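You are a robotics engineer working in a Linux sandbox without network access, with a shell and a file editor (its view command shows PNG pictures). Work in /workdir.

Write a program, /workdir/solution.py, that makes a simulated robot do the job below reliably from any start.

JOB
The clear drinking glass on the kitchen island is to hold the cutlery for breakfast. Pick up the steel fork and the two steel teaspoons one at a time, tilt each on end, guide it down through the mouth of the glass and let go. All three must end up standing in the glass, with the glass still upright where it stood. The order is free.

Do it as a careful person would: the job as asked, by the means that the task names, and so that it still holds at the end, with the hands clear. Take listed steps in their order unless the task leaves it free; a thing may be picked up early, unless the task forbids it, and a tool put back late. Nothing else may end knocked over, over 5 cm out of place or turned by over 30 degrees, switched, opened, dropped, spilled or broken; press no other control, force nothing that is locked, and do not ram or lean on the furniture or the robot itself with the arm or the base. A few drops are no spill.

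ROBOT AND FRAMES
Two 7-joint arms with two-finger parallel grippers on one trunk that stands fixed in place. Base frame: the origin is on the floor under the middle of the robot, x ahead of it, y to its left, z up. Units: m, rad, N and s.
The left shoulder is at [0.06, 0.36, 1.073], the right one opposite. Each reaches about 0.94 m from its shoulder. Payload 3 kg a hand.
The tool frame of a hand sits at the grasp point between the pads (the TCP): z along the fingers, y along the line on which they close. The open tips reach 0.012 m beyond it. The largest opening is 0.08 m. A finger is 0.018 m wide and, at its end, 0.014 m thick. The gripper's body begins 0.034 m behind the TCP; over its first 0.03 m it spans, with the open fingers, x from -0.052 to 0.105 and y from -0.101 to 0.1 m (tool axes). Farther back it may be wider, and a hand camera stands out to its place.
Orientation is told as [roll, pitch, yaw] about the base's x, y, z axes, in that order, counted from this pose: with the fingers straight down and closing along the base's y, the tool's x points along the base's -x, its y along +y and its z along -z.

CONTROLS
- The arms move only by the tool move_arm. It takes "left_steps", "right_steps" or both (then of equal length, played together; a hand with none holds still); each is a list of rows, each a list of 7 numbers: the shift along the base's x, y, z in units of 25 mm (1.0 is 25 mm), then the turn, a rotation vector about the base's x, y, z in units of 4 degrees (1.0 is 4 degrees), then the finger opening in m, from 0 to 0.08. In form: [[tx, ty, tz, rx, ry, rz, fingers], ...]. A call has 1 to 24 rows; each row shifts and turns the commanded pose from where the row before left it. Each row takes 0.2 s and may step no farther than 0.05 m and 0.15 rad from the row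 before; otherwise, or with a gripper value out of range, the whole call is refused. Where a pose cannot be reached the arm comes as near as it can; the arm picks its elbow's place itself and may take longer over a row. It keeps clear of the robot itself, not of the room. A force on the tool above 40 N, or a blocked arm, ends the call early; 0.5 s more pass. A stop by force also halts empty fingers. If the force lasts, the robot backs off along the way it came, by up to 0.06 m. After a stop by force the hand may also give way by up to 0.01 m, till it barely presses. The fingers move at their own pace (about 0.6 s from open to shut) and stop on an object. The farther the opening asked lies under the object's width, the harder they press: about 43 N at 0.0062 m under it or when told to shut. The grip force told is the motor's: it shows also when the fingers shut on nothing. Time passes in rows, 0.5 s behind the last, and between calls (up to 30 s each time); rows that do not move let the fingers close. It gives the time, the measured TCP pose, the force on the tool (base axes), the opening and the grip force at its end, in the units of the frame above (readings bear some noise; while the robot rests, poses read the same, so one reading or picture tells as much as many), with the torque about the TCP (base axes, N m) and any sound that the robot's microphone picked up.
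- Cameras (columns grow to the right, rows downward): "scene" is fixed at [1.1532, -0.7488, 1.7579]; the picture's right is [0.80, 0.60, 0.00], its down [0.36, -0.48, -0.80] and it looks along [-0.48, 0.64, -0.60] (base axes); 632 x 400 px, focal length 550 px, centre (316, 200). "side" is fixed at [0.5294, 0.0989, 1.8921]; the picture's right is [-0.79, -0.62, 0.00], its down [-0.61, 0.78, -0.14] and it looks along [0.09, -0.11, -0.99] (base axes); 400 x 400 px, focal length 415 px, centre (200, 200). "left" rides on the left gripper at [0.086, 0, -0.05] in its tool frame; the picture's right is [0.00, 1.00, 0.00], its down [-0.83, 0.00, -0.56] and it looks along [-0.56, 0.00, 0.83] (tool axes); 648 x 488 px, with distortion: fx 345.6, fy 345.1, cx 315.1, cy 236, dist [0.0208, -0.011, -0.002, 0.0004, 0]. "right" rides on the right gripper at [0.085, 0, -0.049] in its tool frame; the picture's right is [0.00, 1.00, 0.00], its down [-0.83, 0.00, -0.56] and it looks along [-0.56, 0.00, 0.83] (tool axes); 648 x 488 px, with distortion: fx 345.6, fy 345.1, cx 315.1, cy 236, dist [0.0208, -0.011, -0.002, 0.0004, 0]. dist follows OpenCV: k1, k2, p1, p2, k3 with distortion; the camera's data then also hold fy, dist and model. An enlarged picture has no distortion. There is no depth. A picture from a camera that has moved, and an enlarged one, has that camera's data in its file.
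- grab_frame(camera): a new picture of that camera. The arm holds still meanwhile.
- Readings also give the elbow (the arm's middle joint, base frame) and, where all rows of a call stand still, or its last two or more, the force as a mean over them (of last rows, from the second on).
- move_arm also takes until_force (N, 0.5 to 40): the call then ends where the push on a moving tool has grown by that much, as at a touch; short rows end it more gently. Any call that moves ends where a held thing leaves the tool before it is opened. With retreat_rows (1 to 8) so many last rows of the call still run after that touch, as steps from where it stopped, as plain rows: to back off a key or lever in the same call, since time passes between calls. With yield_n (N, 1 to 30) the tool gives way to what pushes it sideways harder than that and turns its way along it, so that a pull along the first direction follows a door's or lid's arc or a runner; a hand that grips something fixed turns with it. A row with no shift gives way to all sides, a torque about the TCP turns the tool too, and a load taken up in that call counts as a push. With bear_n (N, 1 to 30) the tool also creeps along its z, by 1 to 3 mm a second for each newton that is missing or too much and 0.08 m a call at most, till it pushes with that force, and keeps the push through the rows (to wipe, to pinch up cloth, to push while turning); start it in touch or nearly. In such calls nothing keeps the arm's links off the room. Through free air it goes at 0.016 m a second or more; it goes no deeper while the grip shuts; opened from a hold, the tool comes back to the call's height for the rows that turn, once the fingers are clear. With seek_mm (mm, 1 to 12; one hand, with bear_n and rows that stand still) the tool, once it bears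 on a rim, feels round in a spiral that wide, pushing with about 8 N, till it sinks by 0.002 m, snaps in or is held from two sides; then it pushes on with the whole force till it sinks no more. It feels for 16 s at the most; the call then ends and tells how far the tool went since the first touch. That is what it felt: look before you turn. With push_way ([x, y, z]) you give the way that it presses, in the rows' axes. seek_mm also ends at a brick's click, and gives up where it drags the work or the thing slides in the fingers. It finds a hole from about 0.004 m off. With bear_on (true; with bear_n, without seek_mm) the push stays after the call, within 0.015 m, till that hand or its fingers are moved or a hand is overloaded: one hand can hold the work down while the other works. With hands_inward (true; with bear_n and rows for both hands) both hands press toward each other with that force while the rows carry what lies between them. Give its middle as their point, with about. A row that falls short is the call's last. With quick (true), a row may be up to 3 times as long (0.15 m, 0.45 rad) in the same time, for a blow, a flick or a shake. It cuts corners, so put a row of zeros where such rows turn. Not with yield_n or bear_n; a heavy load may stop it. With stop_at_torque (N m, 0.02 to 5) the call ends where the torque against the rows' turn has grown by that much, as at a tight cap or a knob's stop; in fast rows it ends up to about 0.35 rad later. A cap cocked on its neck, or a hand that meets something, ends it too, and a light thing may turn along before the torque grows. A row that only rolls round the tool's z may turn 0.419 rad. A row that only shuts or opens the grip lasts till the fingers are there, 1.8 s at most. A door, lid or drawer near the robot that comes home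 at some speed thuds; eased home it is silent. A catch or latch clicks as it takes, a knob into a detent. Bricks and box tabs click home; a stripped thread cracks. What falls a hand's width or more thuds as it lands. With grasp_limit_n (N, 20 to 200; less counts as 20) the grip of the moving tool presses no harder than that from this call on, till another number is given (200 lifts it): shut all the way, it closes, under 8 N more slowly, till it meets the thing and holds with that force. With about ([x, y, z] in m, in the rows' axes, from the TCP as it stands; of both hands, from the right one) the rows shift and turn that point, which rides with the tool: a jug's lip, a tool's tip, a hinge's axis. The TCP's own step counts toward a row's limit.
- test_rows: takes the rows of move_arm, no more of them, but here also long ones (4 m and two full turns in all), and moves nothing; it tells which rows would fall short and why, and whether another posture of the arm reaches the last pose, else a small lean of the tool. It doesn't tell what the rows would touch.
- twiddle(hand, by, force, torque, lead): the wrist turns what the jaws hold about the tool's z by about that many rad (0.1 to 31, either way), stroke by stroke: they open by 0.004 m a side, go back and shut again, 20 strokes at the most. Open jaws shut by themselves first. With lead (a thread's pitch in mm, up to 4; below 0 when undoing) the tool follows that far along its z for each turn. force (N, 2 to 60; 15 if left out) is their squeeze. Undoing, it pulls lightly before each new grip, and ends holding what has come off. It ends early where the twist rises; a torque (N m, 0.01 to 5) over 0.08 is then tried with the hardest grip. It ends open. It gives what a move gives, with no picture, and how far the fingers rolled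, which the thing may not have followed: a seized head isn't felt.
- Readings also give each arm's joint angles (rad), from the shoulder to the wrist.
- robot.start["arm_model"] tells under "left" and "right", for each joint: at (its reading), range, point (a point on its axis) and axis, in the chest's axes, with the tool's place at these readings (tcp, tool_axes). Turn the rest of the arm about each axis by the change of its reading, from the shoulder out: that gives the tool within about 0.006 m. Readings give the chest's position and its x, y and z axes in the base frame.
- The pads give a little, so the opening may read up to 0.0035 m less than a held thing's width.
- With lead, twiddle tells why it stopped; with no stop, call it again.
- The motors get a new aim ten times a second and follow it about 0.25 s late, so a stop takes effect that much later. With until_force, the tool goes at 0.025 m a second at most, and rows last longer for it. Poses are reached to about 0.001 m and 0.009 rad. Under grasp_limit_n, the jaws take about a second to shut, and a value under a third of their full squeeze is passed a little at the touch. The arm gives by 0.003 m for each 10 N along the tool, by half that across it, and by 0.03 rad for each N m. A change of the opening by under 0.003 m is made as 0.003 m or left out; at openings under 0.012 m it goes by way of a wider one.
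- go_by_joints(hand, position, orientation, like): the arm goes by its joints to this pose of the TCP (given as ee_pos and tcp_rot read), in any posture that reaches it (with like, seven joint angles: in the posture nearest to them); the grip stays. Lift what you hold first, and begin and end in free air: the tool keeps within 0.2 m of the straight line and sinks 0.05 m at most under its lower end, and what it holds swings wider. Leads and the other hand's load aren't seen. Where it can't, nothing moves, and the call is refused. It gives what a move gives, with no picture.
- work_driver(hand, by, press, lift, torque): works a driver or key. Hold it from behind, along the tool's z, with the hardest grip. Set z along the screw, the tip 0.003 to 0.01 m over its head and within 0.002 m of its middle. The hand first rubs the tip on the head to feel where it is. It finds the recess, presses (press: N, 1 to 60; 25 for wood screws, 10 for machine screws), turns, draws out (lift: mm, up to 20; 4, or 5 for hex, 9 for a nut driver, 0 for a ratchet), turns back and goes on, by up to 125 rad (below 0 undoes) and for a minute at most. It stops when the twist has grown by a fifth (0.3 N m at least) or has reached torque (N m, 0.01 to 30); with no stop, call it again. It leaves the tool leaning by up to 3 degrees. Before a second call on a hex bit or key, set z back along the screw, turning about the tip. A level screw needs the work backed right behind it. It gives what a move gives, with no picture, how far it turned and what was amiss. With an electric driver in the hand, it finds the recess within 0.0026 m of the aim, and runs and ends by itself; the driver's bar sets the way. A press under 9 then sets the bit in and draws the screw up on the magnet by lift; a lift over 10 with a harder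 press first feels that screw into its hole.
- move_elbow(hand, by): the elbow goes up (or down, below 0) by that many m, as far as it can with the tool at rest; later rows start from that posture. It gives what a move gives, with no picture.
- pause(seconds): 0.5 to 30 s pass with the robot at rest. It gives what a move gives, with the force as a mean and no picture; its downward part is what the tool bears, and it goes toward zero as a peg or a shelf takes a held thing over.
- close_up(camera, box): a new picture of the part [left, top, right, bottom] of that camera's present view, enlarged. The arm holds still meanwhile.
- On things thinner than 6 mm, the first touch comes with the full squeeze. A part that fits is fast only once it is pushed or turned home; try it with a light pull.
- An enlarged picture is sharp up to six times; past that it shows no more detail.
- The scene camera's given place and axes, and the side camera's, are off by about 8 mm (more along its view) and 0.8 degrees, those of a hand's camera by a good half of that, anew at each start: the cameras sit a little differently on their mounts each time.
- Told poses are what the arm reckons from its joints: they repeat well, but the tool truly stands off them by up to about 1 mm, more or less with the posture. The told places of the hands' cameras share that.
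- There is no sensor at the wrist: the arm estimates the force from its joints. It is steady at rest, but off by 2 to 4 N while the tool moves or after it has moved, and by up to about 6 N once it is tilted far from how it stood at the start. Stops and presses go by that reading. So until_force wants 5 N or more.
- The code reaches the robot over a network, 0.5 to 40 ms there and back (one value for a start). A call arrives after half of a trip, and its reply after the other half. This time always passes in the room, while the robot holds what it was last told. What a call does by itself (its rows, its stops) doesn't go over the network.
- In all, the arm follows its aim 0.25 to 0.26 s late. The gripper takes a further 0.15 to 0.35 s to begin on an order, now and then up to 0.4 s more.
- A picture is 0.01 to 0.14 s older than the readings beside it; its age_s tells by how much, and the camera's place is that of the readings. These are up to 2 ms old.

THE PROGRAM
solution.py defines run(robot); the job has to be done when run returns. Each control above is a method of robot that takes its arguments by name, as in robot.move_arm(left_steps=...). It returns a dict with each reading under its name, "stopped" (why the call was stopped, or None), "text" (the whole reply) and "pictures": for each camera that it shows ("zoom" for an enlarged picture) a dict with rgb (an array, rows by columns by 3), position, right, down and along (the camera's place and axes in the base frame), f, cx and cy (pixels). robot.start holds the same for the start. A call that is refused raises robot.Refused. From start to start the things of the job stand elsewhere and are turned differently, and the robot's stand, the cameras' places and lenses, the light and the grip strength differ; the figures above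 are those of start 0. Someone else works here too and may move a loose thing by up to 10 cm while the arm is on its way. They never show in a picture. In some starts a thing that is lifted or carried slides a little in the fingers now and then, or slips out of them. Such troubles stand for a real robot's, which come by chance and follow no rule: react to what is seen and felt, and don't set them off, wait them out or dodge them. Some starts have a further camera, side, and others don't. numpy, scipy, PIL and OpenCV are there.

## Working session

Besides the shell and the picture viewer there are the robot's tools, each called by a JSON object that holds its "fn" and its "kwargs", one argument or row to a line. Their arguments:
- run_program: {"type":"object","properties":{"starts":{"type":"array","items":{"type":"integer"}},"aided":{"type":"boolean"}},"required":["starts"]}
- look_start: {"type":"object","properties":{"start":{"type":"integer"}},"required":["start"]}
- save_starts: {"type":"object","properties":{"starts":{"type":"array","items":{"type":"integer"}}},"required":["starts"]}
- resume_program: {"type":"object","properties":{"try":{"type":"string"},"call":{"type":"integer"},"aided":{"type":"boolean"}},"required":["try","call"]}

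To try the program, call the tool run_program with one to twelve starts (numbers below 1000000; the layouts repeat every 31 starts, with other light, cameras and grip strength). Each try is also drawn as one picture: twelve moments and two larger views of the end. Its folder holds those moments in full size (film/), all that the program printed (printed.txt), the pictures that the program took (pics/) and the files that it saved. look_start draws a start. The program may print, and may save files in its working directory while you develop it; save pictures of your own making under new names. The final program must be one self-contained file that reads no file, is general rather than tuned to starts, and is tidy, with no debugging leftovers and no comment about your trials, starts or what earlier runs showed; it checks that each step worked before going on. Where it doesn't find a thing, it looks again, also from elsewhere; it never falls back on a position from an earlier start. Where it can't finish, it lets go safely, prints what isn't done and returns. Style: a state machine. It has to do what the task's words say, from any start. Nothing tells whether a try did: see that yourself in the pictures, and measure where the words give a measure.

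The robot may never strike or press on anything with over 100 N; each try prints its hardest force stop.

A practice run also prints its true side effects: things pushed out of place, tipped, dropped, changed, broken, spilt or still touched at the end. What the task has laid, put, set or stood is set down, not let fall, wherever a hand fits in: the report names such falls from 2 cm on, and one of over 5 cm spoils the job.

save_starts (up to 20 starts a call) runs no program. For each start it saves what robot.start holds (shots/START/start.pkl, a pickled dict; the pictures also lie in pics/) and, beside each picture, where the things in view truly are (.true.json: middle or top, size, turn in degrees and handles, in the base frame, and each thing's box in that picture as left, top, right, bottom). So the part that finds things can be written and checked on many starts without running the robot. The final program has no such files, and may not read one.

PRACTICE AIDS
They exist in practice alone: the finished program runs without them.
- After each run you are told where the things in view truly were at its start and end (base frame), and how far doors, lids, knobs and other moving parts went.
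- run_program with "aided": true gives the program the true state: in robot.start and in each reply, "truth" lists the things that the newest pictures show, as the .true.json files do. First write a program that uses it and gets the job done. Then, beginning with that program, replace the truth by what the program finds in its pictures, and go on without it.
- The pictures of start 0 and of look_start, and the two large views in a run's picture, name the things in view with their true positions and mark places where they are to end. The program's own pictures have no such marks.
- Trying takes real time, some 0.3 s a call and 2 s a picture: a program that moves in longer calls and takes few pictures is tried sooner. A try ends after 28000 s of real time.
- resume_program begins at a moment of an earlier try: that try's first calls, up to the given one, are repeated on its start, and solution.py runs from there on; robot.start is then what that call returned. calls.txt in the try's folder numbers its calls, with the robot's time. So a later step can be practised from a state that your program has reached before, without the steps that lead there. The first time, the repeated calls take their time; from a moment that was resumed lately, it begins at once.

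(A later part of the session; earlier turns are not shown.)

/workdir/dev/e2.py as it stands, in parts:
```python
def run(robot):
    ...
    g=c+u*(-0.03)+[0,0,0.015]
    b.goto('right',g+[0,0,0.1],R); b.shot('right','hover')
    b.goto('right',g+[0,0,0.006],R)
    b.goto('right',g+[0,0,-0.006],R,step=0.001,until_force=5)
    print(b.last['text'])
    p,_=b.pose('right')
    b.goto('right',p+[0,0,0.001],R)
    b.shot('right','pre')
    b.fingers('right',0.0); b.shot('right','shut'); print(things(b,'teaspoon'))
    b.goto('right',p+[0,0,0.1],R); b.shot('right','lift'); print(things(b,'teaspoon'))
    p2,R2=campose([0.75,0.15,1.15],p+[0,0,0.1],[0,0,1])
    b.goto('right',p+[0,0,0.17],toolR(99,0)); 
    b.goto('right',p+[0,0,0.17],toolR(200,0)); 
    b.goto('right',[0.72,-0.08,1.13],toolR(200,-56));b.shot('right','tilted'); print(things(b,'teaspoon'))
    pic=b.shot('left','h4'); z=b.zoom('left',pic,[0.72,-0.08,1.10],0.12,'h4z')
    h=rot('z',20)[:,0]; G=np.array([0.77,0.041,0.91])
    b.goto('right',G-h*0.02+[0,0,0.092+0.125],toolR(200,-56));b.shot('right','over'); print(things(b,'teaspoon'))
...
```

View /workdir/v/a.png

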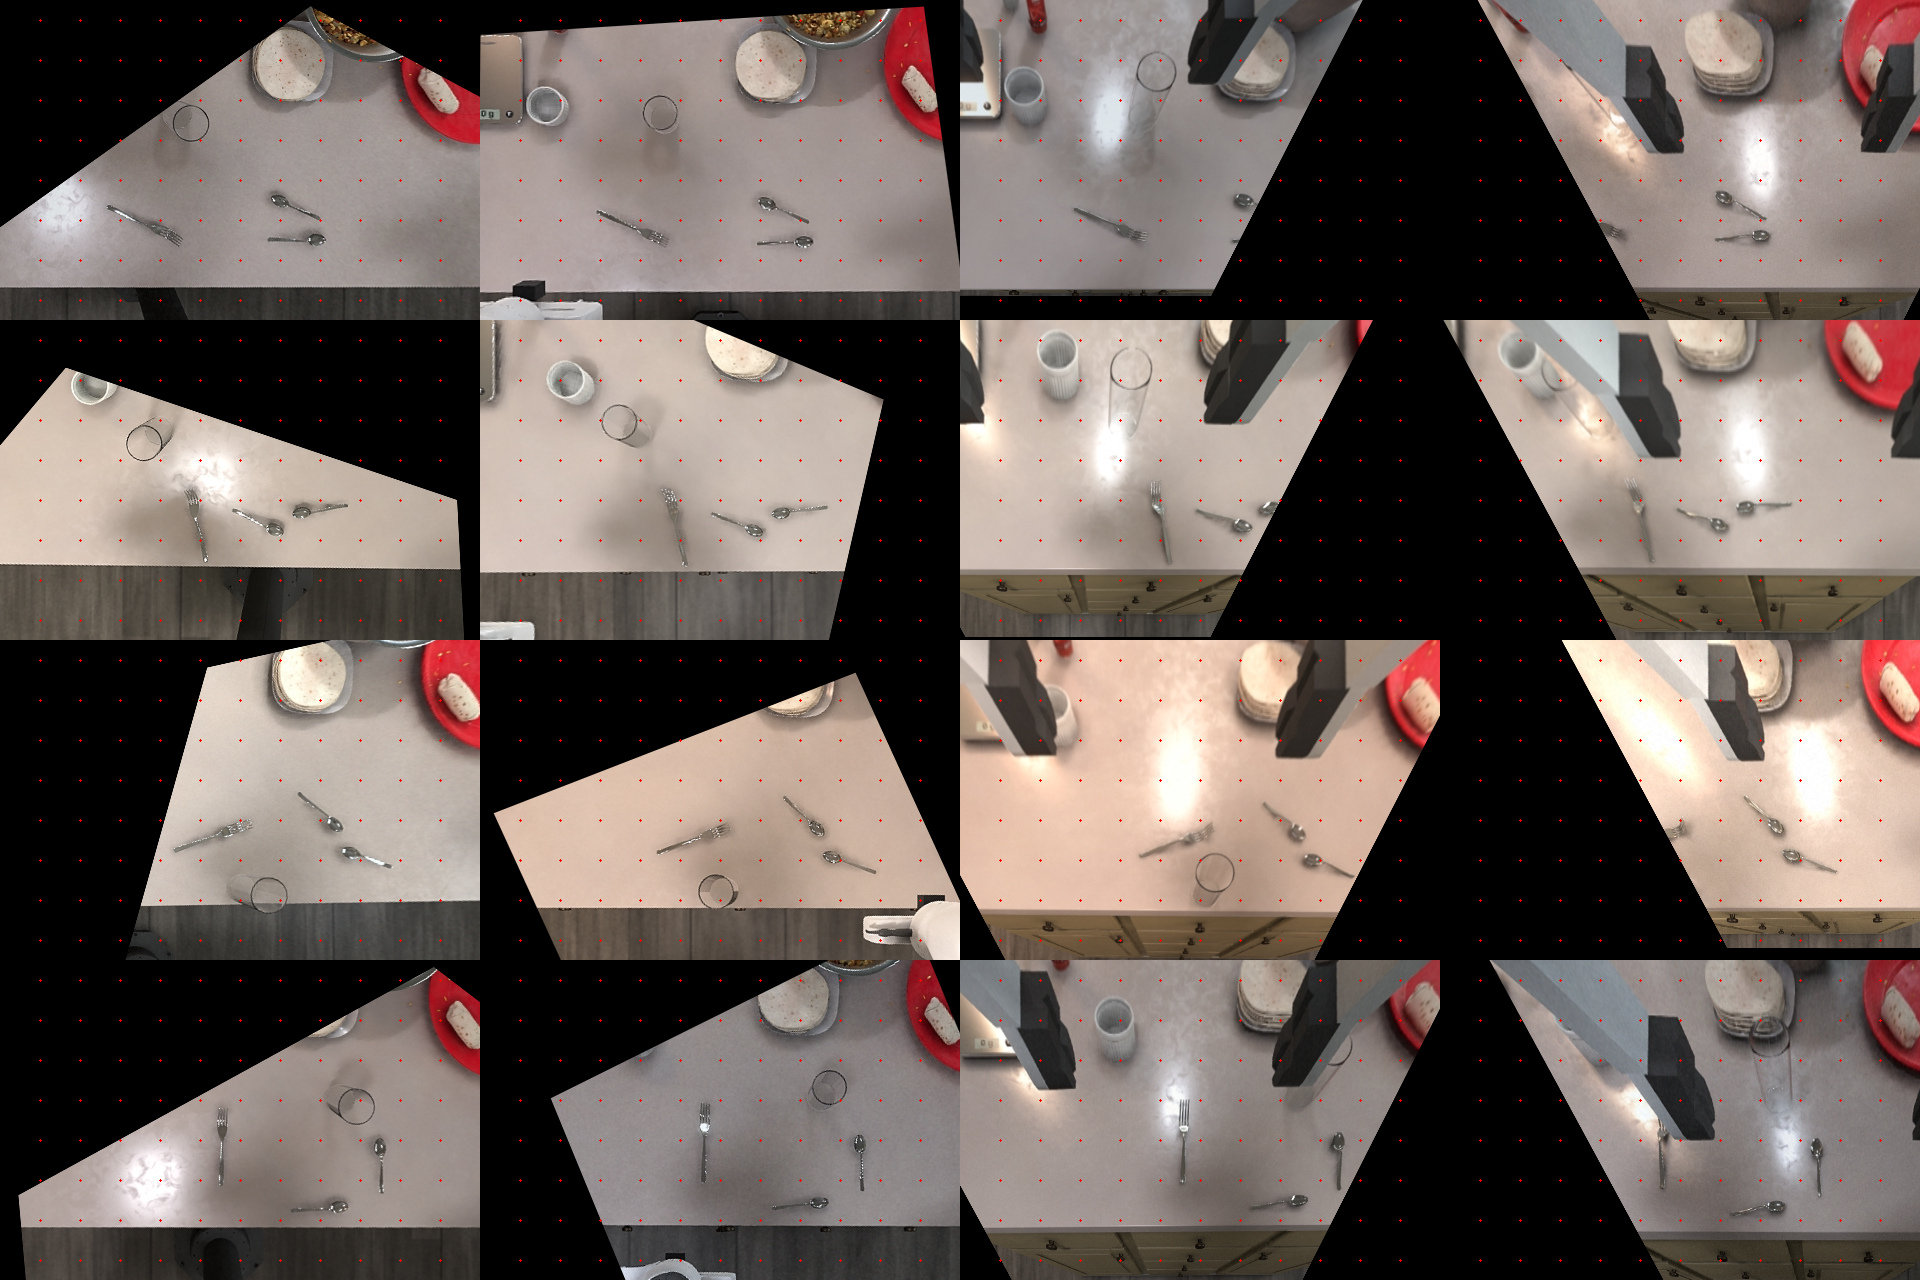

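```bash
cd /workdir; mkdir -p src; cat > src/a_geometry.py <<'E'
"""Stand a fork and two teaspoons in a drinking glass.

A piece is taken by its handle with the fingers leaning towards its head, so that the hand
camera sees all of it. It is tilted on end, lowered head first along the near wall of the glass
and let go leaning slightly away from the hand; so the pieces come to rest against the far rim
and the near side stays free for the next. A piece that cannot be taken that way is first laid
over to a place where it can.

A tool pose is [x, y, z, heading, lean, roll]. At zero lean and roll the fingers point down and
the camera's side of the hand faces the heading; the lean swings the fingers towards the heading.
"""
from dataclasses import dataclass, replace

import cv2
import numpy as np
from scipy import ndimage
from scipy.spatial.transform import Rotation

MM = 0.001
DEG = np.pi / 180

WORKTOP_HEIGHT = 0.91       # as expected of a kitchen island; the fingertips feel the true height

GLASS_HEIGHT = 92 * MM
GLASS_RADIUS = 39 * MM
GLASS_FLOOR = 12 * MM
GLASS_INSIDE = (32 * MM, 36 * MM)   # inner radius at the floor and at the rim

# Along each piece from the handle's end to the tip: place, half width, height when lying (mm).
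PROFILES = {
    "teaspoon": np.array([
        (-64, 1.5, 2), (-62.5, 3.3, 2), (-60, 4.2, 2), (-45, 4.1, 2.3), (-30, 3.6, 5.3),
        (-10, 2.8, 9.3), (10, 2.1, 12.6), (18, 1.9, 13), (23, 2.6, 12), (26, 7, 11),
        (30, 10.3, 10.5), (36, 12.8, 10.5), (44, 13.8, 10.5), (52, 12.8, 10.5), (59, 10.2, 10.7),
        (64, 6.8, 11), (67, 3.5, 11)]) * MM,
    "fork": np.array([
        (-97, 2, 2), (-95.5, 4.2, 2), (-92, 5.6, 2), (-72, 5.4, 2.5), (-55, 4.9, 4.8),
        (-30, 3.9, 8.3), (-5, 2.8, 11.3), (12, 2.3, 12.5), (19, 2.8, 12), (25, 5, 11),
        (32, 9, 9), (39, 11.4, 7), (48, 12.2, 4), (60, 11.8, 1.3), (68, 11.4, 1.8),
        (78, 11, 6), (88, 10.6, 13), (98, 10.2, 21)]) * MM,
}
WANTED = {"teaspoon": 2, "fork": 1}
BALANCE_POINT = np.array([5, 0, 7]) * MM

PAD_HALF_WIDTH = 9 * MM
PAD_REACH = 12 * MM
FINGER_THICKNESS = 15 * MM

# The hand without its fingers as boxes in the tool frame: lowest and highest corner (mm).
HAND_BOXES = np.array([
    [(-22, -104, -115), (22, 104, -34)],
    [(-32, -60, -115), (32, 60, -45)],
    [(-53, -20, -85), (-30, 20, -45)],
    [(74, -18, -87), (112, 18, -49)],
    [(30, -8, -102), (80, 8, -70)],
    [(-47, -47, -300), (47, 47, -110)],
    [(-80, -95, -158), (0, 95, -112)],
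]) * MM


def wrap(angle):
    return (angle + np.pi) % (2 * np.pi) - np.pi


def direction(angle):
    return np.stack([np.cos(angle), np.sin(angle), np.zeros_like(angle)], -1)


def turn(axis, angle):
    """Rotation matrices about one unit axis by any array of angles."""
    cross = np.cross(np.eye(3), axis)
    angle = np.asarray(angle, float)[..., None, None]
    return np.eye(3) + np.sin(angle) * cross + (1 - np.cos(angle)) * (cross @ cross)


X_AXIS, Y_AXIS, UP = np.eye(3)


def apply(matrices, vectors):
    return (matrices @ np.asarray(vectors)[..., None])[..., 0]


def tool_axes(poses):
    poses = np.asarray(poses)
    return (turn(UP, poses[..., 3]) @ turn(X_AXIS, poses[..., 5]) @ turn(Y_AXIS, -poses[..., 4])
            @ np.diag([1.0, -1.0, -1.0]))


def raised(poses, height):
    return poses + np.array([0, 0, height, 0, 0, 0])


def between(start, end, shift, angle):
    """Poses from start (left out) to end, no farther apart than shift and angle."""
    change = end - start
    count = max(1, int(np.ceil(max(np.linalg.norm(change[:3]) / shift,
                                   np.abs(change[3:]).sum() / angle))))
    return start + change * (np.arange(1, count + 1) / count)[:, None]


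def profile_at(kind, along, flipped=False):
    """Half width and height above the worktop at places along a lying piece."""
    places, widths, heights = PROFILES[kind].T
    if flipped:
        neck = np.argmax(heights * (places < 30 * MM))
        slope = (heights[neck] - heights[0]) / (places[neck] - places[0])
        heights = slope * places - heights
        heights = heights - heights.min() + 1.5 * MM
    return np.interp(along, places, widths), np.interp(along, places, heights)


def body_points(kind, flipped=False, spacing=6 * MM):
    """Points on the two edges and the middle line of a piece, in its own frame."""
    first, last = PROFILES[kind][[0, -1], 0]
    along = np.linspace(first, last, int((last - first) / spacing) + 1)
    width, height = profile_at(kind, along, flipped)
    belly = height.copy()
    if kind == "teaspoon":
        belly += (1 if flipped else -1) * 0.7 * width * (along > 24 * MM)
    return np.concatenate([np.column_stack([along, side * width, level])
                           for side, level in ((-1, height), (1, height), (0, belly))])


def tip_point(kind, flipped=False):
    along = PROFILES[kind][-1, 0]
    return np.array([along, 0, profile_at(kind, along, flipped)[1]])


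@dataclass
class Piece:
    """A piece of cutlery; its x axis points to its head. Frame: the base's, or a hand's if held."""
    kind: str
    origin: np.ndarray
    axes: np.ndarray
    flipped: bool = False

    @staticmethod
    def lying(kind, origin, yaw, flipped=False):
        return Piece(kind, np.array(origin, float), turn(UP, yaw), flipped)

    @property
    def yaw(self):
        return np.arctan2(self.axes[1, 0], self.axes[0, 0])

    def place(self, points):
        return self.origin + points @ self.axes.T

    def points(self, spacing=6 * MM):
        return self.place(body_points(self.kind, self.flipped, spacing))

    def into(self, origin, axes):
        return replace(self, origin=(self.origin - origin) @ axes, axes=axes.T @ self.axes)

    def out_of(self, origin, axes):
        return replace(self, origin=origin + axes @ self.origin, axes=axes @ self.axes)


def standing_piece(kind, glass, azimuth, lift=0.0):
    """A piece at rest in the glass: the tip at the wall, the handle on the rim opposite."""
    tip = tip_point(kind)
    rise = GLASS_HEIGHT - GLASS_FLOOR - 3 * MM - lift
    span = sum(GLASS_INSIDE) - 6 * MM
    along = tip[0] - np.hypot(rise, span)
    chord = tip - [along, 0, profile_at(kind, along)[1]]
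    pitch = np.arctan2(rise, span) + np.arctan2(chord[2], chord[0])
    axes = turn(UP, azimuth + np.pi) @ turn(Y_AXIS, pitch)
    foot = (glass - (GLASS_INSIDE[0] - 2 * MM) * direction(azimuth)
            + (GLASS_FLOOR + 3 * MM + lift) * UP)
    return Piece(kind, foot - axes @ tip, axes)


def glass_points(glass):
    ring = GLASS_RADIUS * direction(np.arange(0, 360, 15) * DEG)
    return np.concatenate([glass + ring + height * UP
                           for height in np.linspace(15 * MM, GLASS_HEIGHT, 5)])


def finger_boxes(opening):
    half = opening / 2
    boxes = []
    for near, far, thickness in ((-6 * MM, PAD_REACH, FINGER_THICKNESS), (-34 * MM, -6 * MM, 26 * MM)):
        boxes.append([(-PAD_HALF_WIDTH, half, near), (PAD_HALF_WIDTH, half + thickness, far)])
        boxes.append([(-PAD_HALF_WIDTH, -half - thickness, near), (PAD_HALF_WIDTH, -half, far)])
    return np.array(boxes)


def box_clearance(poses, boxes, points):
    """For each pose, the least distance between boxes on the tool and points in the room."""
    clearance = np.full(len(poses), 1.0)
    if len(points):
        local = ((points - poses[:, None, :3]) @ tool_axes(poses)).astype(np.float32)
        for low, high in boxes.astype(np.float32):
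            outside = np.maximum(np.maximum(low - local, local - high), 0)
            clearance = np.minimum(clearance, np.sqrt((outside ** 2).sum(-1).min(-1)))
    return clearance


def lowest_point(poses, boxes):
    """For each pose, the height of the lowest corner of boxes on the tool."""
    upward = tool_axes(poses)[:, None, 2, :]
    return poses[:, 2] + np.minimum(upward * boxes[:, 0], upward * boxes[:, 1]).sum(-1).min(-1)


class Kinematics:
    """One arm's joint model, worked for many poses at once."""

    def __init__(self, model, chest, chest_axes):
        self.rest = np.array(model["at"])
        self.low, self.high = np.array(model["range"]).T
        self.pivots = chest + np.array(model["point"]) @ chest_axes
        self.axes = np.array(model["axis"]) @ chest_axes
        self.axes /= np.linalg.norm(self.axes, axis=1, keepdims=True)
        self.tcp = chest + np.array(model["tcp"]) @ chest_axes
        self.tool = (np.array(model["tool_axes"]) @ chest_axes).T
        self.shoulder = self.pivots[0]
        self.full_reach = (np.linalg.norm(self.pivots[3] - self.shoulder)
                           + np.linalg.norm(self.pivots[5] - self.pivots[3]))

    def forward(self, joints):
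        """TCP, tool axes, and a point on and the direction of each joint's axis."""
        rotation = np.broadcast_to(np.eye(3), (len(joints), 3, 3))
        offset = np.zeros((len(joints), 3))
        pivots, axes = [], []
        for pivot, axis, angle in zip(self.pivots, self.axes, (joints - self.rest).T):
            pivots.append(rotation @ pivot + offset)
            axes.append(rotation @ axis)
            rotation = rotation @ turn(axis, angle)
            offset = pivots[-1] - rotation @ pivot
        return rotation @ self.tcp + offset, rotation @ self.tool, np.stack(pivots, 1), np.stack(axes, 1)

    def bearing(self, points):
        offset = points[..., :2] - self.shoulder[:2]
        return np.arctan2(offset[..., 1], offset[..., 0])

    def wrist_angle(self, poses):
        """The last joint's angle that the poses' headings ask for, roughly."""
        return np.sign(self.axes[6, 2]) * (poses[..., 3] - np.pi - self.bearing(poses))

    def unwound(self, poses):
        """The poses with whole turns added to their headings so as to suit the last joint."""
        poses = np.array(poses)
        excess = self.wrist_angle(poses) - (self.low[6] + self.high[6]) / 2
        poses[..., 3] -= np.sign(self.axes[6, 2]) * (excess - wrap(excess))
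        return poses

    def solve(self, poses):
        """Joint angles for the poses, from an elbow-up posture, and the distance left over."""
        joints = np.tile([0, 0.3, 0, 1.7, 0, 1.4, 0], (len(poses), 1)).astype(float)
        joints[:, 0] = np.sign(self.axes[0, 2]) * self.bearing(poses)
        joints[:, 6] = self.wrist_angle(poses)
        goal = tool_axes(poses)
        for _ in range(30):
            joints = np.clip(joints, self.low + 0.1, self.high - 0.1)
            tcp, tool, pivots, axes = self.forward(joints)
            twist = 0.5 * np.cross(tool, goal, axis=1).sum(-1)
            error = np.concatenate([poses[:, :3] - tcp, 0.3 * twist], -1)
            jacobian = np.concatenate([np.cross(axes, tcp[:, None] - pivots), 0.3 * axes], -1)
            room = np.minimum(joints - self.low, self.high - joints)
            weighted = jacobian * np.clip((room - 0.08) / 0.3, 0.02, 1)[..., None]
            normal = jacobian.transpose(0, 2, 1) @ weighted + 2e-4 * np.eye(6)
            step = apply(weighted, np.linalg.solve(normal, error[..., None])[..., 0])
            joints = joints + step * np.minimum(1, 0.3 / (np.abs(step).max(-1, keepdims=True) + 1e-9))
        return joints, np.linalg.norm(error, axis=-1)

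    def strain(self, poses, obstacles, table):
        """A cost for each pose: 0 if easy, about 1 at the arm's limits, infinite if not to be had."""
        cost = np.full(len(poses), np.inf)
        flange = poses[:, :3] - 0.207 * tool_axes(poses)[:, :, 2]
        near = np.linalg.norm(flange - self.shoulder, axis=-1) < self.full_reach + 0.09
        if near.any():
            joints, miss = self.solve(poses[near])
            _, _, pivots, axes = self.forward(joints)
            slack = self.full_reach - np.linalg.norm(pivots[:, 5] - self.shoulder, axis=-1)
            room = np.minimum(joints - self.low, self.high - joints).min(-1)
            clear = link_clearance(pivots, axes, obstacles, table)
            able = (miss < 1 * MM) & (slack > 5 * MM) & (clear > 10 * MM)
            cost[near] = np.where(able, np.exp(-(slack - 5 * MM) / (15 * MM)) + np.exp(-(room - 0.1) / 0.15)
                                  + np.exp(-(clear - 10 * MM) / (15 * MM)), np.inf)
        return cost


def link_clearance(pivots, axes, obstacles, table):
    """The least distance of the wrist and forearm from the worktop and from points in the room."""
    elbow, wrist, across = pivots[:, 3], pivots[:, 5], axes[:, 5]
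    centres = np.stack([wrist, wrist + 0.06 * across, wrist - 0.06 * across]
                       + [wrist + part * (elbow - wrist) for part in (0.25, 0.5, 0.75, 1)], 1)
    distance = centres[..., 2].min(-1) - table
    if len(obstacles):
        gaps = np.linalg.norm(centres[:, :, None] - obstacles[::3], axis=-1)
        distance = np.minimum(distance, gaps.min((1, 2)))
    return distance - 0.065
E
cat > src/b_plan.py <<'E'


# ---------------------------------------------------------------------------------- planning

HANDLE_LEAN = 34 * DEG      # puts the hand camera squarely over a lying piece
RELEASE_LEAN = 11 * DEG     # of a piece on end, away from the hand, when it is let go
HOVER = 0.10

# Places along a piece where it may be taken (mm), each with a cost.
HANDLE_GRIPS = {"teaspoon": {-24: 0, -32: 0.3, -40: 0.8}, "fork": {-25: 0, -38: 0.2, -50: 0.6}}
OTHER_GRIPS = {
    "teaspoon": {-57: 1.6, -45: 1.2, -30: 0.4, -15: 0.1, 0: 0, 10: 0.1, 44: 0.7},
    "fork": {-88: 2.0, -70: 1.4, -50: 0.5, -30: 0.2, -10: 0, 6: 0.1, 46: 1.2},
}


@dataclass
class Grip:
    """A way to take a piece. With a target it is laid over to there, else it goes in the glass."""
    hand: str
    along: float
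    facing: float       # 0 with the camera on the head's side, pi with it on the handle's
    lean: float
    roll: float
    opening: float
    cost: float = 0.0
    target: Piece = None

    def pose_on(self, piece):
        pose = np.array([0, 0, 0, piece.yaw + self.facing, self.lean, self.roll])
        height = profile_at(piece.kind, self.along, piece.flipped)[1]
        pose[2] = -lowest_point(pose[None], finger_boxes(self.opening))[0]
        axes = tool_axes(pose)
        corner = axes @ [-PAD_HALF_WIDTH * np.clip(self.lean / (15 * DEG), -1, 1), 0, PAD_REACH]
        corner += axes[:, 2] * min(0.0, (height - pose[2] - corner[2]) / axes[2, 2]) * (self.roll != 0)
        pose[:2] -= corner[:2]
        pose[:3] += piece.place(np.array([self.along, 0, 0]))
        return pose

    def depth_on(self, piece):
        """How far the pads reach below the piece's middle line."""
        height = profile_at(piece.kind, self.along, piece.flipped)[1]
        return height - (self.opening / 2 + FINGER_THICKNESS) * abs(np.sin(self.roll))


class Scene:
    """What is known of the island just now."""

    def __init__(self):
        self.table = WORKTOP_HEIGHT
        self.glass = None       # the middle of its foot
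        self.lying = []
        self.standing = []      # (kind, azimuth towards which it leans)
        self.room = None        # on GRID: the distance to the nearest clutter or edge
        self.clutter = np.zeros((0, 3))

    def contents(self):
        return [standing_piece(kind, self.glass, azimuth, 6 * MM * layer)
                for layer, (kind, azimuth) in enumerate(self.standing)]

    def tall_points(self):
        return np.concatenate([glass_points(self.glass), self.clutter]
                              + [piece.points(15 * MM) for piece in self.contents()])

    def low_points(self, without=None):
        return np.concatenate([np.zeros((0, 3))] + [piece.points(12 * MM) for piece in self.lying
                                                    if piece is not without])

    def top(self):
        return self.tall_points()[:, 2].max()

    def room_at(self, points):
        cells = ((points[..., :2] - GRID_CORNER) / GRID_STEP).reshape(-1, 2).T
        return ndimage.map_coordinates(self.room, cells, order=1).reshape(points.shape[:-1])


class Planner:
    def __init__(self, arms, scene):
        self.arms = arms
        self.scene = scene

    def grip_costs(self, hand, poses, opening, piece):
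        """The cost of bringing the open hand down to each pose, from clearance and reach."""
        arm, scene = self.arms[hand], self.scene
        poses = arm.unwound(poses)
        tall, low = scene.tall_points(), scene.low_points(piece)
        whole = np.concatenate([HAND_BOXES, finger_boxes(opening)])
        wide = box_clearance(poses, whole, tall)
        if any(kind == "fork" for kind, _ in scene.standing):
            for height in (0.04, 0.08):
                wide = np.minimum(wide, box_clearance(raised(poses, height), whole, tall))
        narrow = np.minimum(box_clearance(poses, whole, low),
                            lowest_point(poses, HAND_BOXES) - scene.table)
        cost = (2 * np.exp(-(wide - 8 * MM) / (10 * MM)) + np.exp(-(narrow - 3 * MM) / (4 * MM)))
        cost[(wide < 8 * MM) | (narrow < 3 * MM)] = np.inf
        for height in (0, 0.05):
            able = np.isfinite(cost)
            cost[able] += arm.strain(raised(poses[able], height), tall, scene.table) / 2
        return cost

    def rated(self, grips, piece):
        """The grips that can be made on the piece, with the cost of making them added, best first."""
        able = []
        for key in {(grip.hand, grip.opening) for grip in grips}:
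            group = [grip for grip in grips if (grip.hand, grip.opening) == key]
            costs = self.grip_costs(key[0], np.array([grip.pose_on(piece) for grip in group]), key[1], piece)
            able += [replace(grip, cost=grip.cost + cost) for grip, cost in zip(group, costs)
                     if np.isfinite(cost)]
        return sorted(able, key=lambda grip: grip.cost)

    @staticmethod
    def handle_grips(kind, hands):
        return [Grip(hand, along * MM, 0.0, HANDLE_LEAN, 0.0, 28 * MM, cost + hands[hand])
                for hand in hands for along, cost in HANDLE_GRIPS[kind].items()]

    def other_grips(self, piece):
        grips = []
        for along, cost in OTHER_GRIPS[piece.kind].items():
            width = 2 * profile_at(piece.kind, along * MM)[0]
            opening = 44 * MM if width > 15 * MM else 24 * MM
            grips += [Grip(hand, along * MM, facing, lean * DEG, roll * DEG, opening,
                           cost + abs(roll) / 12 + abs(lean - 20) / 100)
                      for hand in self.arms for facing in (0.0, np.pi) for lean in (-15, 0, 20, 34)
                      for roll in (0, -8, 8, -16, 16)]
        return [grip for grip in grips if grip.depth_on(piece) > (3.5 if grip.roll else 1) * MM]

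    def serving_hands(self, piece):
        """The hands that could stand the piece in the glass, each with the cost of that."""
        hands = {}
        for grip in self.handle_grips(piece.kind, dict.fromkeys(self.arms, 0.0)):
            if grip.cost == 0:
                pose = grip.pose_on(piece)
                choices = self.releases(grip.hand, piece.into(pose[:3], tool_axes(pose)), self.scene.glass)
                if choices:
                    hands[grip.hand] = choices[0][0]
        least = min(hands.values(), default=0)
        return {hand: cost - least for hand, cost in hands.items()}

    def ways_to_take(self, piece):
        """Yields grips for the piece, the best first."""
        hands = self.serving_hands(piece)
        if not hands:
            return
        direct = self.rated(self.handle_grips(piece.kind, hands), piece)
        yield from (grip for grip in direct if grip.cost < 1.6)
        places = self.places_for(piece, hands)
        grips = self.rated(self.other_grips(piece), piece)
        relays = []
        for hand in self.arms:
            for grip in [grip for grip in grips if grip.hand == hand][:4]:
                relays += self.laid_over(grip, piece, places)
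        relays += [grip for grip in direct if grip.cost >= 1.6]
        yield from sorted(relays, key=lambda grip: grip.cost + (1.2 if grip.target else 0))

    def places_for(self, piece, hands):
        """Free places from which one of the hands could take the piece by its handle, with costs."""
        scene = self.scene
        others = np.concatenate([scene.low_points(piece), scene.tall_points()])[:, :2]
        places = []
        for x in np.arange(0.56, 0.88, 0.04):
            for y in np.arange(-0.32, 0.33, 0.04):
                for yaw in np.arange(0, 360, 20) * DEG:
                    place = Piece.lying(piece.kind, (x, y, scene.table), yaw, piece.flipped)
                    points = place.points(30 * MM)
                    room = scene.room_at(points).min()
                    if room > 30 * MM:
                        gap = np.linalg.norm(points[:, None, :2] - others, axis=-1).min()
                        if gap > 45 * MM:
                            way = np.linalg.norm(place.origin - piece.origin)
                            places.append((np.exp(-(room - 30 * MM) / (25 * MM)) + 1.5 * way
                                           + 0.5 * np.exp(-(gap - 45 * MM) / (25 * MM)), place))
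        if not places:
            return []
        best = np.full(len(places), np.inf)
        for grip in self.handle_grips(piece.kind, hands):
            if grip.cost == hands[grip.hand]:
                poses = np.array([grip.pose_on(place) for _, place in places])
                best = np.minimum(best, grip.cost + 2 * self.grip_costs(grip.hand, poses, grip.opening, piece))
        return [(cost + extra, place) for (cost, place), extra in zip(places, best) if extra < 1.2]

    def laid_over(self, grip, piece, places):
        """The grip with the best of the places as its target, in a list that is empty if none suits."""
        if not places:
            return []
        arm = self.arms[grip.hand]
        poses = arm.unwound([grip.pose_on(place) for _, place in places])
        swing = np.abs(poses[:, 3] - arm.unwound(grip.pose_on(piece))[3])
        costs = ([cost for cost, _ in places] + 0.15 * swing
                 + self.grip_costs(grip.hand, poses, grip.opening, piece))
        best = np.argmin(costs)
        if not np.isfinite(costs[best]):
            return []
        return [replace(grip, cost=grip.cost + costs[best], target=places[best][1])]

    def releases(self, hand, held, glass):
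        """Poses at which the held piece may be let go in the glass, as (cost, pose), best first."""
        arm, scene = self.arms[hand], self.scene
        tip = held.place(tip_point(held.kind, held.flipped))
        spine = held.place(BALANCE_POINT) - tip
        upright = wrap(np.arctan2(spine[2], spine[0]) + np.pi / 2)
        contents = [piece.points(3 * MM) + (glass - scene.glass) for piece in scene.contents()]
        contents = np.concatenate([np.zeros((0, 3))] + contents)
        fixed = np.concatenate([glass_points(glass), contents[::4]])
        whole = np.concatenate([HAND_BOXES, finger_boxes(24 * MM)])
        poses, costs = [], []
        for lean in (RELEASE_LEAN, RELEASE_LEAN / 2):
            for side in np.arange(-70, 71, 10) * DEG:
                ahead = arm.bearing(glass) + side
                pose = np.array([0, 0, 0, ahead + np.pi, upright + lean, 0])
                axes = tool_axes(pose)
                body = (held.points(4 * MM) - tip) @ axes.T
                for back, across in FOOT_PLACES:
                    foot = glass - back * direction(ahead) + across * direction(ahead + np.pi / 2)
                    gap = drop_gap(body + foot + GLASS_FLOOR * UP, glass, contents)
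                    if np.isfinite(gap):
                        pose[:3] = foot + (GLASS_FLOOR + gap) * UP - axes @ tip
                        poses.append(pose.copy())
                        costs.append(gap / (12 * MM) + 0.3 * abs(side) + (20 * MM - back + abs(across)) / 0.05
                                     + 0.4 * (lean != RELEASE_LEAN))
        if not poses:
            return []
        poses, costs = np.array(poses), np.array(costs)
        for _ in range(10):
            tight = box_clearance(poses, whole, fixed) < 5 * MM
            poses[tight, 2] += 3 * MM
            costs[tight] += 0.25
        costs[tight | (lowest_point(poses, HAND_BOXES) < scene.table + 15 * MM)] = np.inf
        costs[box_clearance(poses, HAND_BOXES, np.concatenate([scene.low_points(), scene.clutter])) < 8 * MM] = np.inf
        for height in (0, GLASS_HEIGHT):
            able = np.isfinite(costs)
            costs[able] += arm.strain(raised(poses[able], height), fixed, scene.table) / 2
        return [(costs[i], poses[i]) for i in np.argsort(costs) if np.isfinite(costs[i])]


# Where a tip may go down, from the glass's middle: towards the hand, and across.
FOOT_PLACES = np.array([(21, 0), (16, 0), (16, -7), (16, 7), (8, 0), (6, -11), (6, 11), (-4, -11), (-4, 11),
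                        (-4, 0), (-12, 0)]) * MM


def drop_gap(body, glass, contents):
    """How far above the glass's floor a piece going straight down must stop; infinite if it can't enter."""
    height = body[:, 2] - glass[2]
    inside = height < GLASS_HEIGHT + 10 * MM
    wall = np.interp(height[inside], (GLASS_FLOOR, GLASS_HEIGHT), GLASS_INSIDE)
    if (np.linalg.norm(body[inside, :2] - glass[:2], axis=-1) > wall - 5 * MM).any():
        return np.inf
    gap = 0.0
    if len(contents):
        over = np.linalg.norm(body[:, None, :2] - contents[:, :2], axis=-1) < 4 * MM
        gap = np.where(over, contents[:, 2] - body[:, None, 2], 0).max()
    return gap + 3 * MM if gap < 45 * MM else np.inf
E
cat > dev/off1.py <<'E'
import pickle,json,glob,time,sys
exec(open('src/a_geometry.py').read()+open('src/b_plan.py').read())
GRID_CORNER=np.array([0.4,-0.65]); GRID_STEP=0.002
def truth(s):
    th={}
    for f in glob.glob(f'shots/{s}/pics/*.true.json'):
        for t in json.load(open(f))['things']: th[(t['name'],tuple(t['centre']))]=t
    return list(th.values())
if __name__=='__main__':
  for s in map(int,sys.argv[1:]):
    d=pickle.load(open(f'shots/{s}/start.pkl','rb'))
    arms={h:Kinematics(d['arm_model'][h],np.array(d['chest position']),np.array(d['chest axes'])) for h in ('left','right')}
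    sc=Scene(); T=truth(s)
    sc.glass=np.array([[*t['centre'][:2],.91] for t in T if t['name']=='tumbler'][0])
    sc.lying=[Piece.lying(t['name'],[*t['centre'][:2],.91],t['yaw']*DEG) for t in T if t['name'] in PROFILES]
    sc.lying.sort(key=lambda p:p.kind,reverse=True)
    edge=min(min(p.points()[:,0].min() for p in sc.lying)-0.01,0.6)
    X=GRID_CORNER[0]+GRID_STEP*np.arange(400); sc.room=np.tile(np.clip(X-edge,0,1)[:,None],(1,650))
    pl=Planner(arms,sc); print('start',s,'glass',sc.glass[:2])
    for p in list(sc.lying):
        t=time.time(); hands=pl.serving_hands(p); g=next(pl.ways_to_take(p),None)
        if g is None: print('   NONE',p.kind,p.origin,hands); continue
        msg=f'   {p.kind[:5]} {np.round(p.origin[:2],2)} {p.yaw/DEG:.0f} { {k:round(float(v),1) for k,v in hands.items()} } {g.hand} s={g.along*1000:.0f} f={g.facing:.0f} l={g.lean/DEG:.0f} r={g.roll/DEG:.0f} c={g.cost:.2f}'
        if g.target:
            sc.lying[[i for i,q in enumerate(sc.lying) if q is p][0]]=p=g.target; g=next(pl.ways_to_take(p)); msg+=f' -> {np.round(p.origin[:2],2)} {p.yaw/DEG:.0f} {g.hand} {"AGAIN" if g.target else ""} c={g.cost:.2f}'
        pose=g.pose_on(p); held=p.into(pose[:3],tool_axes(pose)); sc.lying=[q for q in sc.lying if q is not p]
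        c,r=pl.releases(g.hand,held,sc.glass)[0]; tip=held.out_of(r[:3],tool_axes(r)).place(tip_point(p.kind))-sc.glass
        print(msg,f'| rel c={c:.2f} az={wrap(r[3]-np.pi)/DEG:.0f} lean={r[4]/DEG:.0f} tip={np.hypot(*tip[:2])*1000:.0f},{tip[2]*1000-12:.0f} t={time.time()-t:.1f}')
        sc.standing.append((p.kind,r[3]-np.pi))
E
OMP_NUM_THREADS=1 python3 dev/off1.py 0 1 10 14 19 20 21
```

```text
start 0 glass [0.77  0.041]
   NONE teaspoon [ 0.793 -0.056  0.91 ] {'left': np.float64(0.0181196180529139), 'right': np.float64(0.0)}
   teasp [ 0.62 -0.17] 99 {'left': 0.0, 'right': 0.0} right s=-24 f=0 l=34 r=0 c=0.01 | rel c=0.26 az=29 lean=-49 tip=21,3 t=1.4
   fork [0.77 0.21] -32 {'left': 0.1, 'right': 0.0} left s=-25 f=0 l=34 r=0 c=1.11 | rel c=2.57 az=-4 lean=-54 tip=21,30 t=1.5
start 1 glass [ 0.9   -0.035]
   teasp [ 0.7  -0.06] -161 {'left': 0.5, 'right': 0.0} right s=0 f=3 l=20 r=0 c=0.51 -> [ 0.68 -0.04] 100 right  c=0.02 | rel c=0.33 az=21 lean=-49 tip=21,3 t=4.6
   teasp [ 0.63 -0.22] 14 {'left': 1.7, 'right': 0.0} right s=-24 f=0 l=34 r=0 c=0.12 | rel c=1.47 az=21 lean=-54 tip=21,12 t=1.6
   fork [0.66 0.22] 68 {'left': 0.6, 'right': 0.0} left s=-25 f=0 l=34 r=0 c=0.56 | rel c=3.19 az=-5 lean=-59 tip=21,28 t=2.1
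start 10 glass [0.972 0.199]
   teasp [ 0.78 -0.2 ] 98 {'left': 0.0} right s=0 f=3 l=20 r=0 c=1.01 -> [ 0.72 -0.2 ] -20 left  c=0.06 | rel c=0.74 az=-10 lean=-49 tip=21,3 t=2.6
   teasp [ 0.75 -0.05] -112 {'left': 0.0} left s=-24 f=0 l=34 r=0 c=0.66 | rel c=1.61 az=-10 lean=-54 tip=21,12 t=1.4
   fork [0.74 0.1 ] 13 {'left': 0.0} left s=-25 f=0 l=34 r=0 c=0.02 | rel c=2.77 az=-10 lean=-59 tip=21,26 t=2.3
start 14 glass [0.691 0.026]
   teasp [ 0.86 -0.24] 112 {'left': 0.0, 'right': 0.0} right s=0 f=3 l=34 r=0 c=1.13 -> [ 0.76 -0.32] 80 right  c=0.02 | rel c=0.31 az=31 lean=-49 tip=21,3 t=3.2
   teasp [ 0.7  -0.13] 112 {'left': 0.0, 'right': 1.2} right s=-24 f=0 l=34 r=0 c=1.17 | rel c=1.61 az=31 lean=-54 tip=21,12 t=1.7
   fork [0.72 0.21] -97 {'left': 0.1, 'right': 0.0} left s=-25 f=0 l=34 r=0 c=0.16 | rel c=2.86 az=2 lean=-54 tip=21,32 t=2.1
start 19 glass [0.693 0.069]
   teasp [ 0.8  -0.06] -158 {'left': 0.1, 'right': 0.0} right s=-15 f=3 l=20 r=0 c=1.43 -> [ 0.76 -0.12] 100 right  c=0.04 | rel c=0.29 az=34 lean=-49 tip=21,3 t=3.8
   teasp [ 0.66 -0.19] -100 {'left': 0.0, 'right': 1.1} right s=-24 f=0 l=34 r=0 c=1.16 | rel c=1.57 az=34 lean=-54 tip=21,12 t=1.7
   fork [0.83 0.15] -136 {'left': 0.2, 'right': 0.0} left s=-10 f=3 l=0 r=-8 c=2.22 -> [0.76 0.32] -100 left  c=0.21 | rel c=2.88 az=5 lean=-54 tip=21,32 t=4.8
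start 20 glass [ 0.621 -0.01 ]
   teasp [ 0.81 -0.21] -134 {'left': 0.0, 'right': 0.0} right s=0 f=0 l=0 r=0 c=0.89 -> [ 0.8  -0.24] -60 right  c=0.07 | rel c=0.35 az=52 lean=-49 tip=21,3 t=3.2
   teasp [ 0.69 -0.32] 71 {'left': 0.0, 'right': 0.7} right s=-24 f=0 l=34 r=0 c=0.68 | rel c=1.30 az=-38 lean=-49 tip=21,3 t=1.7
   fork [0.75 0.07] -71 {'left': 0.0, 'right': 0.1} left s=-25 f=0 l=34 r=0 c=0.45 | rel c=2.92 az=-3 lean=-54 tip=21,32 t=2.1
start 21 glass [ 0.852 -0.126]
   teasp [ 0.76 -0.14] -87 {'left': 0.6, 'right': 0.0} right s=44 f=3 l=34 r=0 c=2.69 -> [ 0.64 -0.08] -80 right  c=0.01 | rel c=0.26 az=16 lean=-49 tip=21,3 t=3.5
   teasp [ 0.64 -0.29] 27 {'left': 1.7, 'right': 0.0} right s=-24 f=0 l=34 r=0 c=1.02 | rel c=1.49 az=16 lean=-54 tip=21,12 t=1.5
   fork [0.8  0.15] -132 {'left': 0.5, 'right': 0.0} left s=-10 f=3 l=20 r=0 c=0.83 -> [0.76 0.16] -100 left  c=0.57 | rel c=3.22 az=-12 lean=-59 tip=21,28 t=6.3
```

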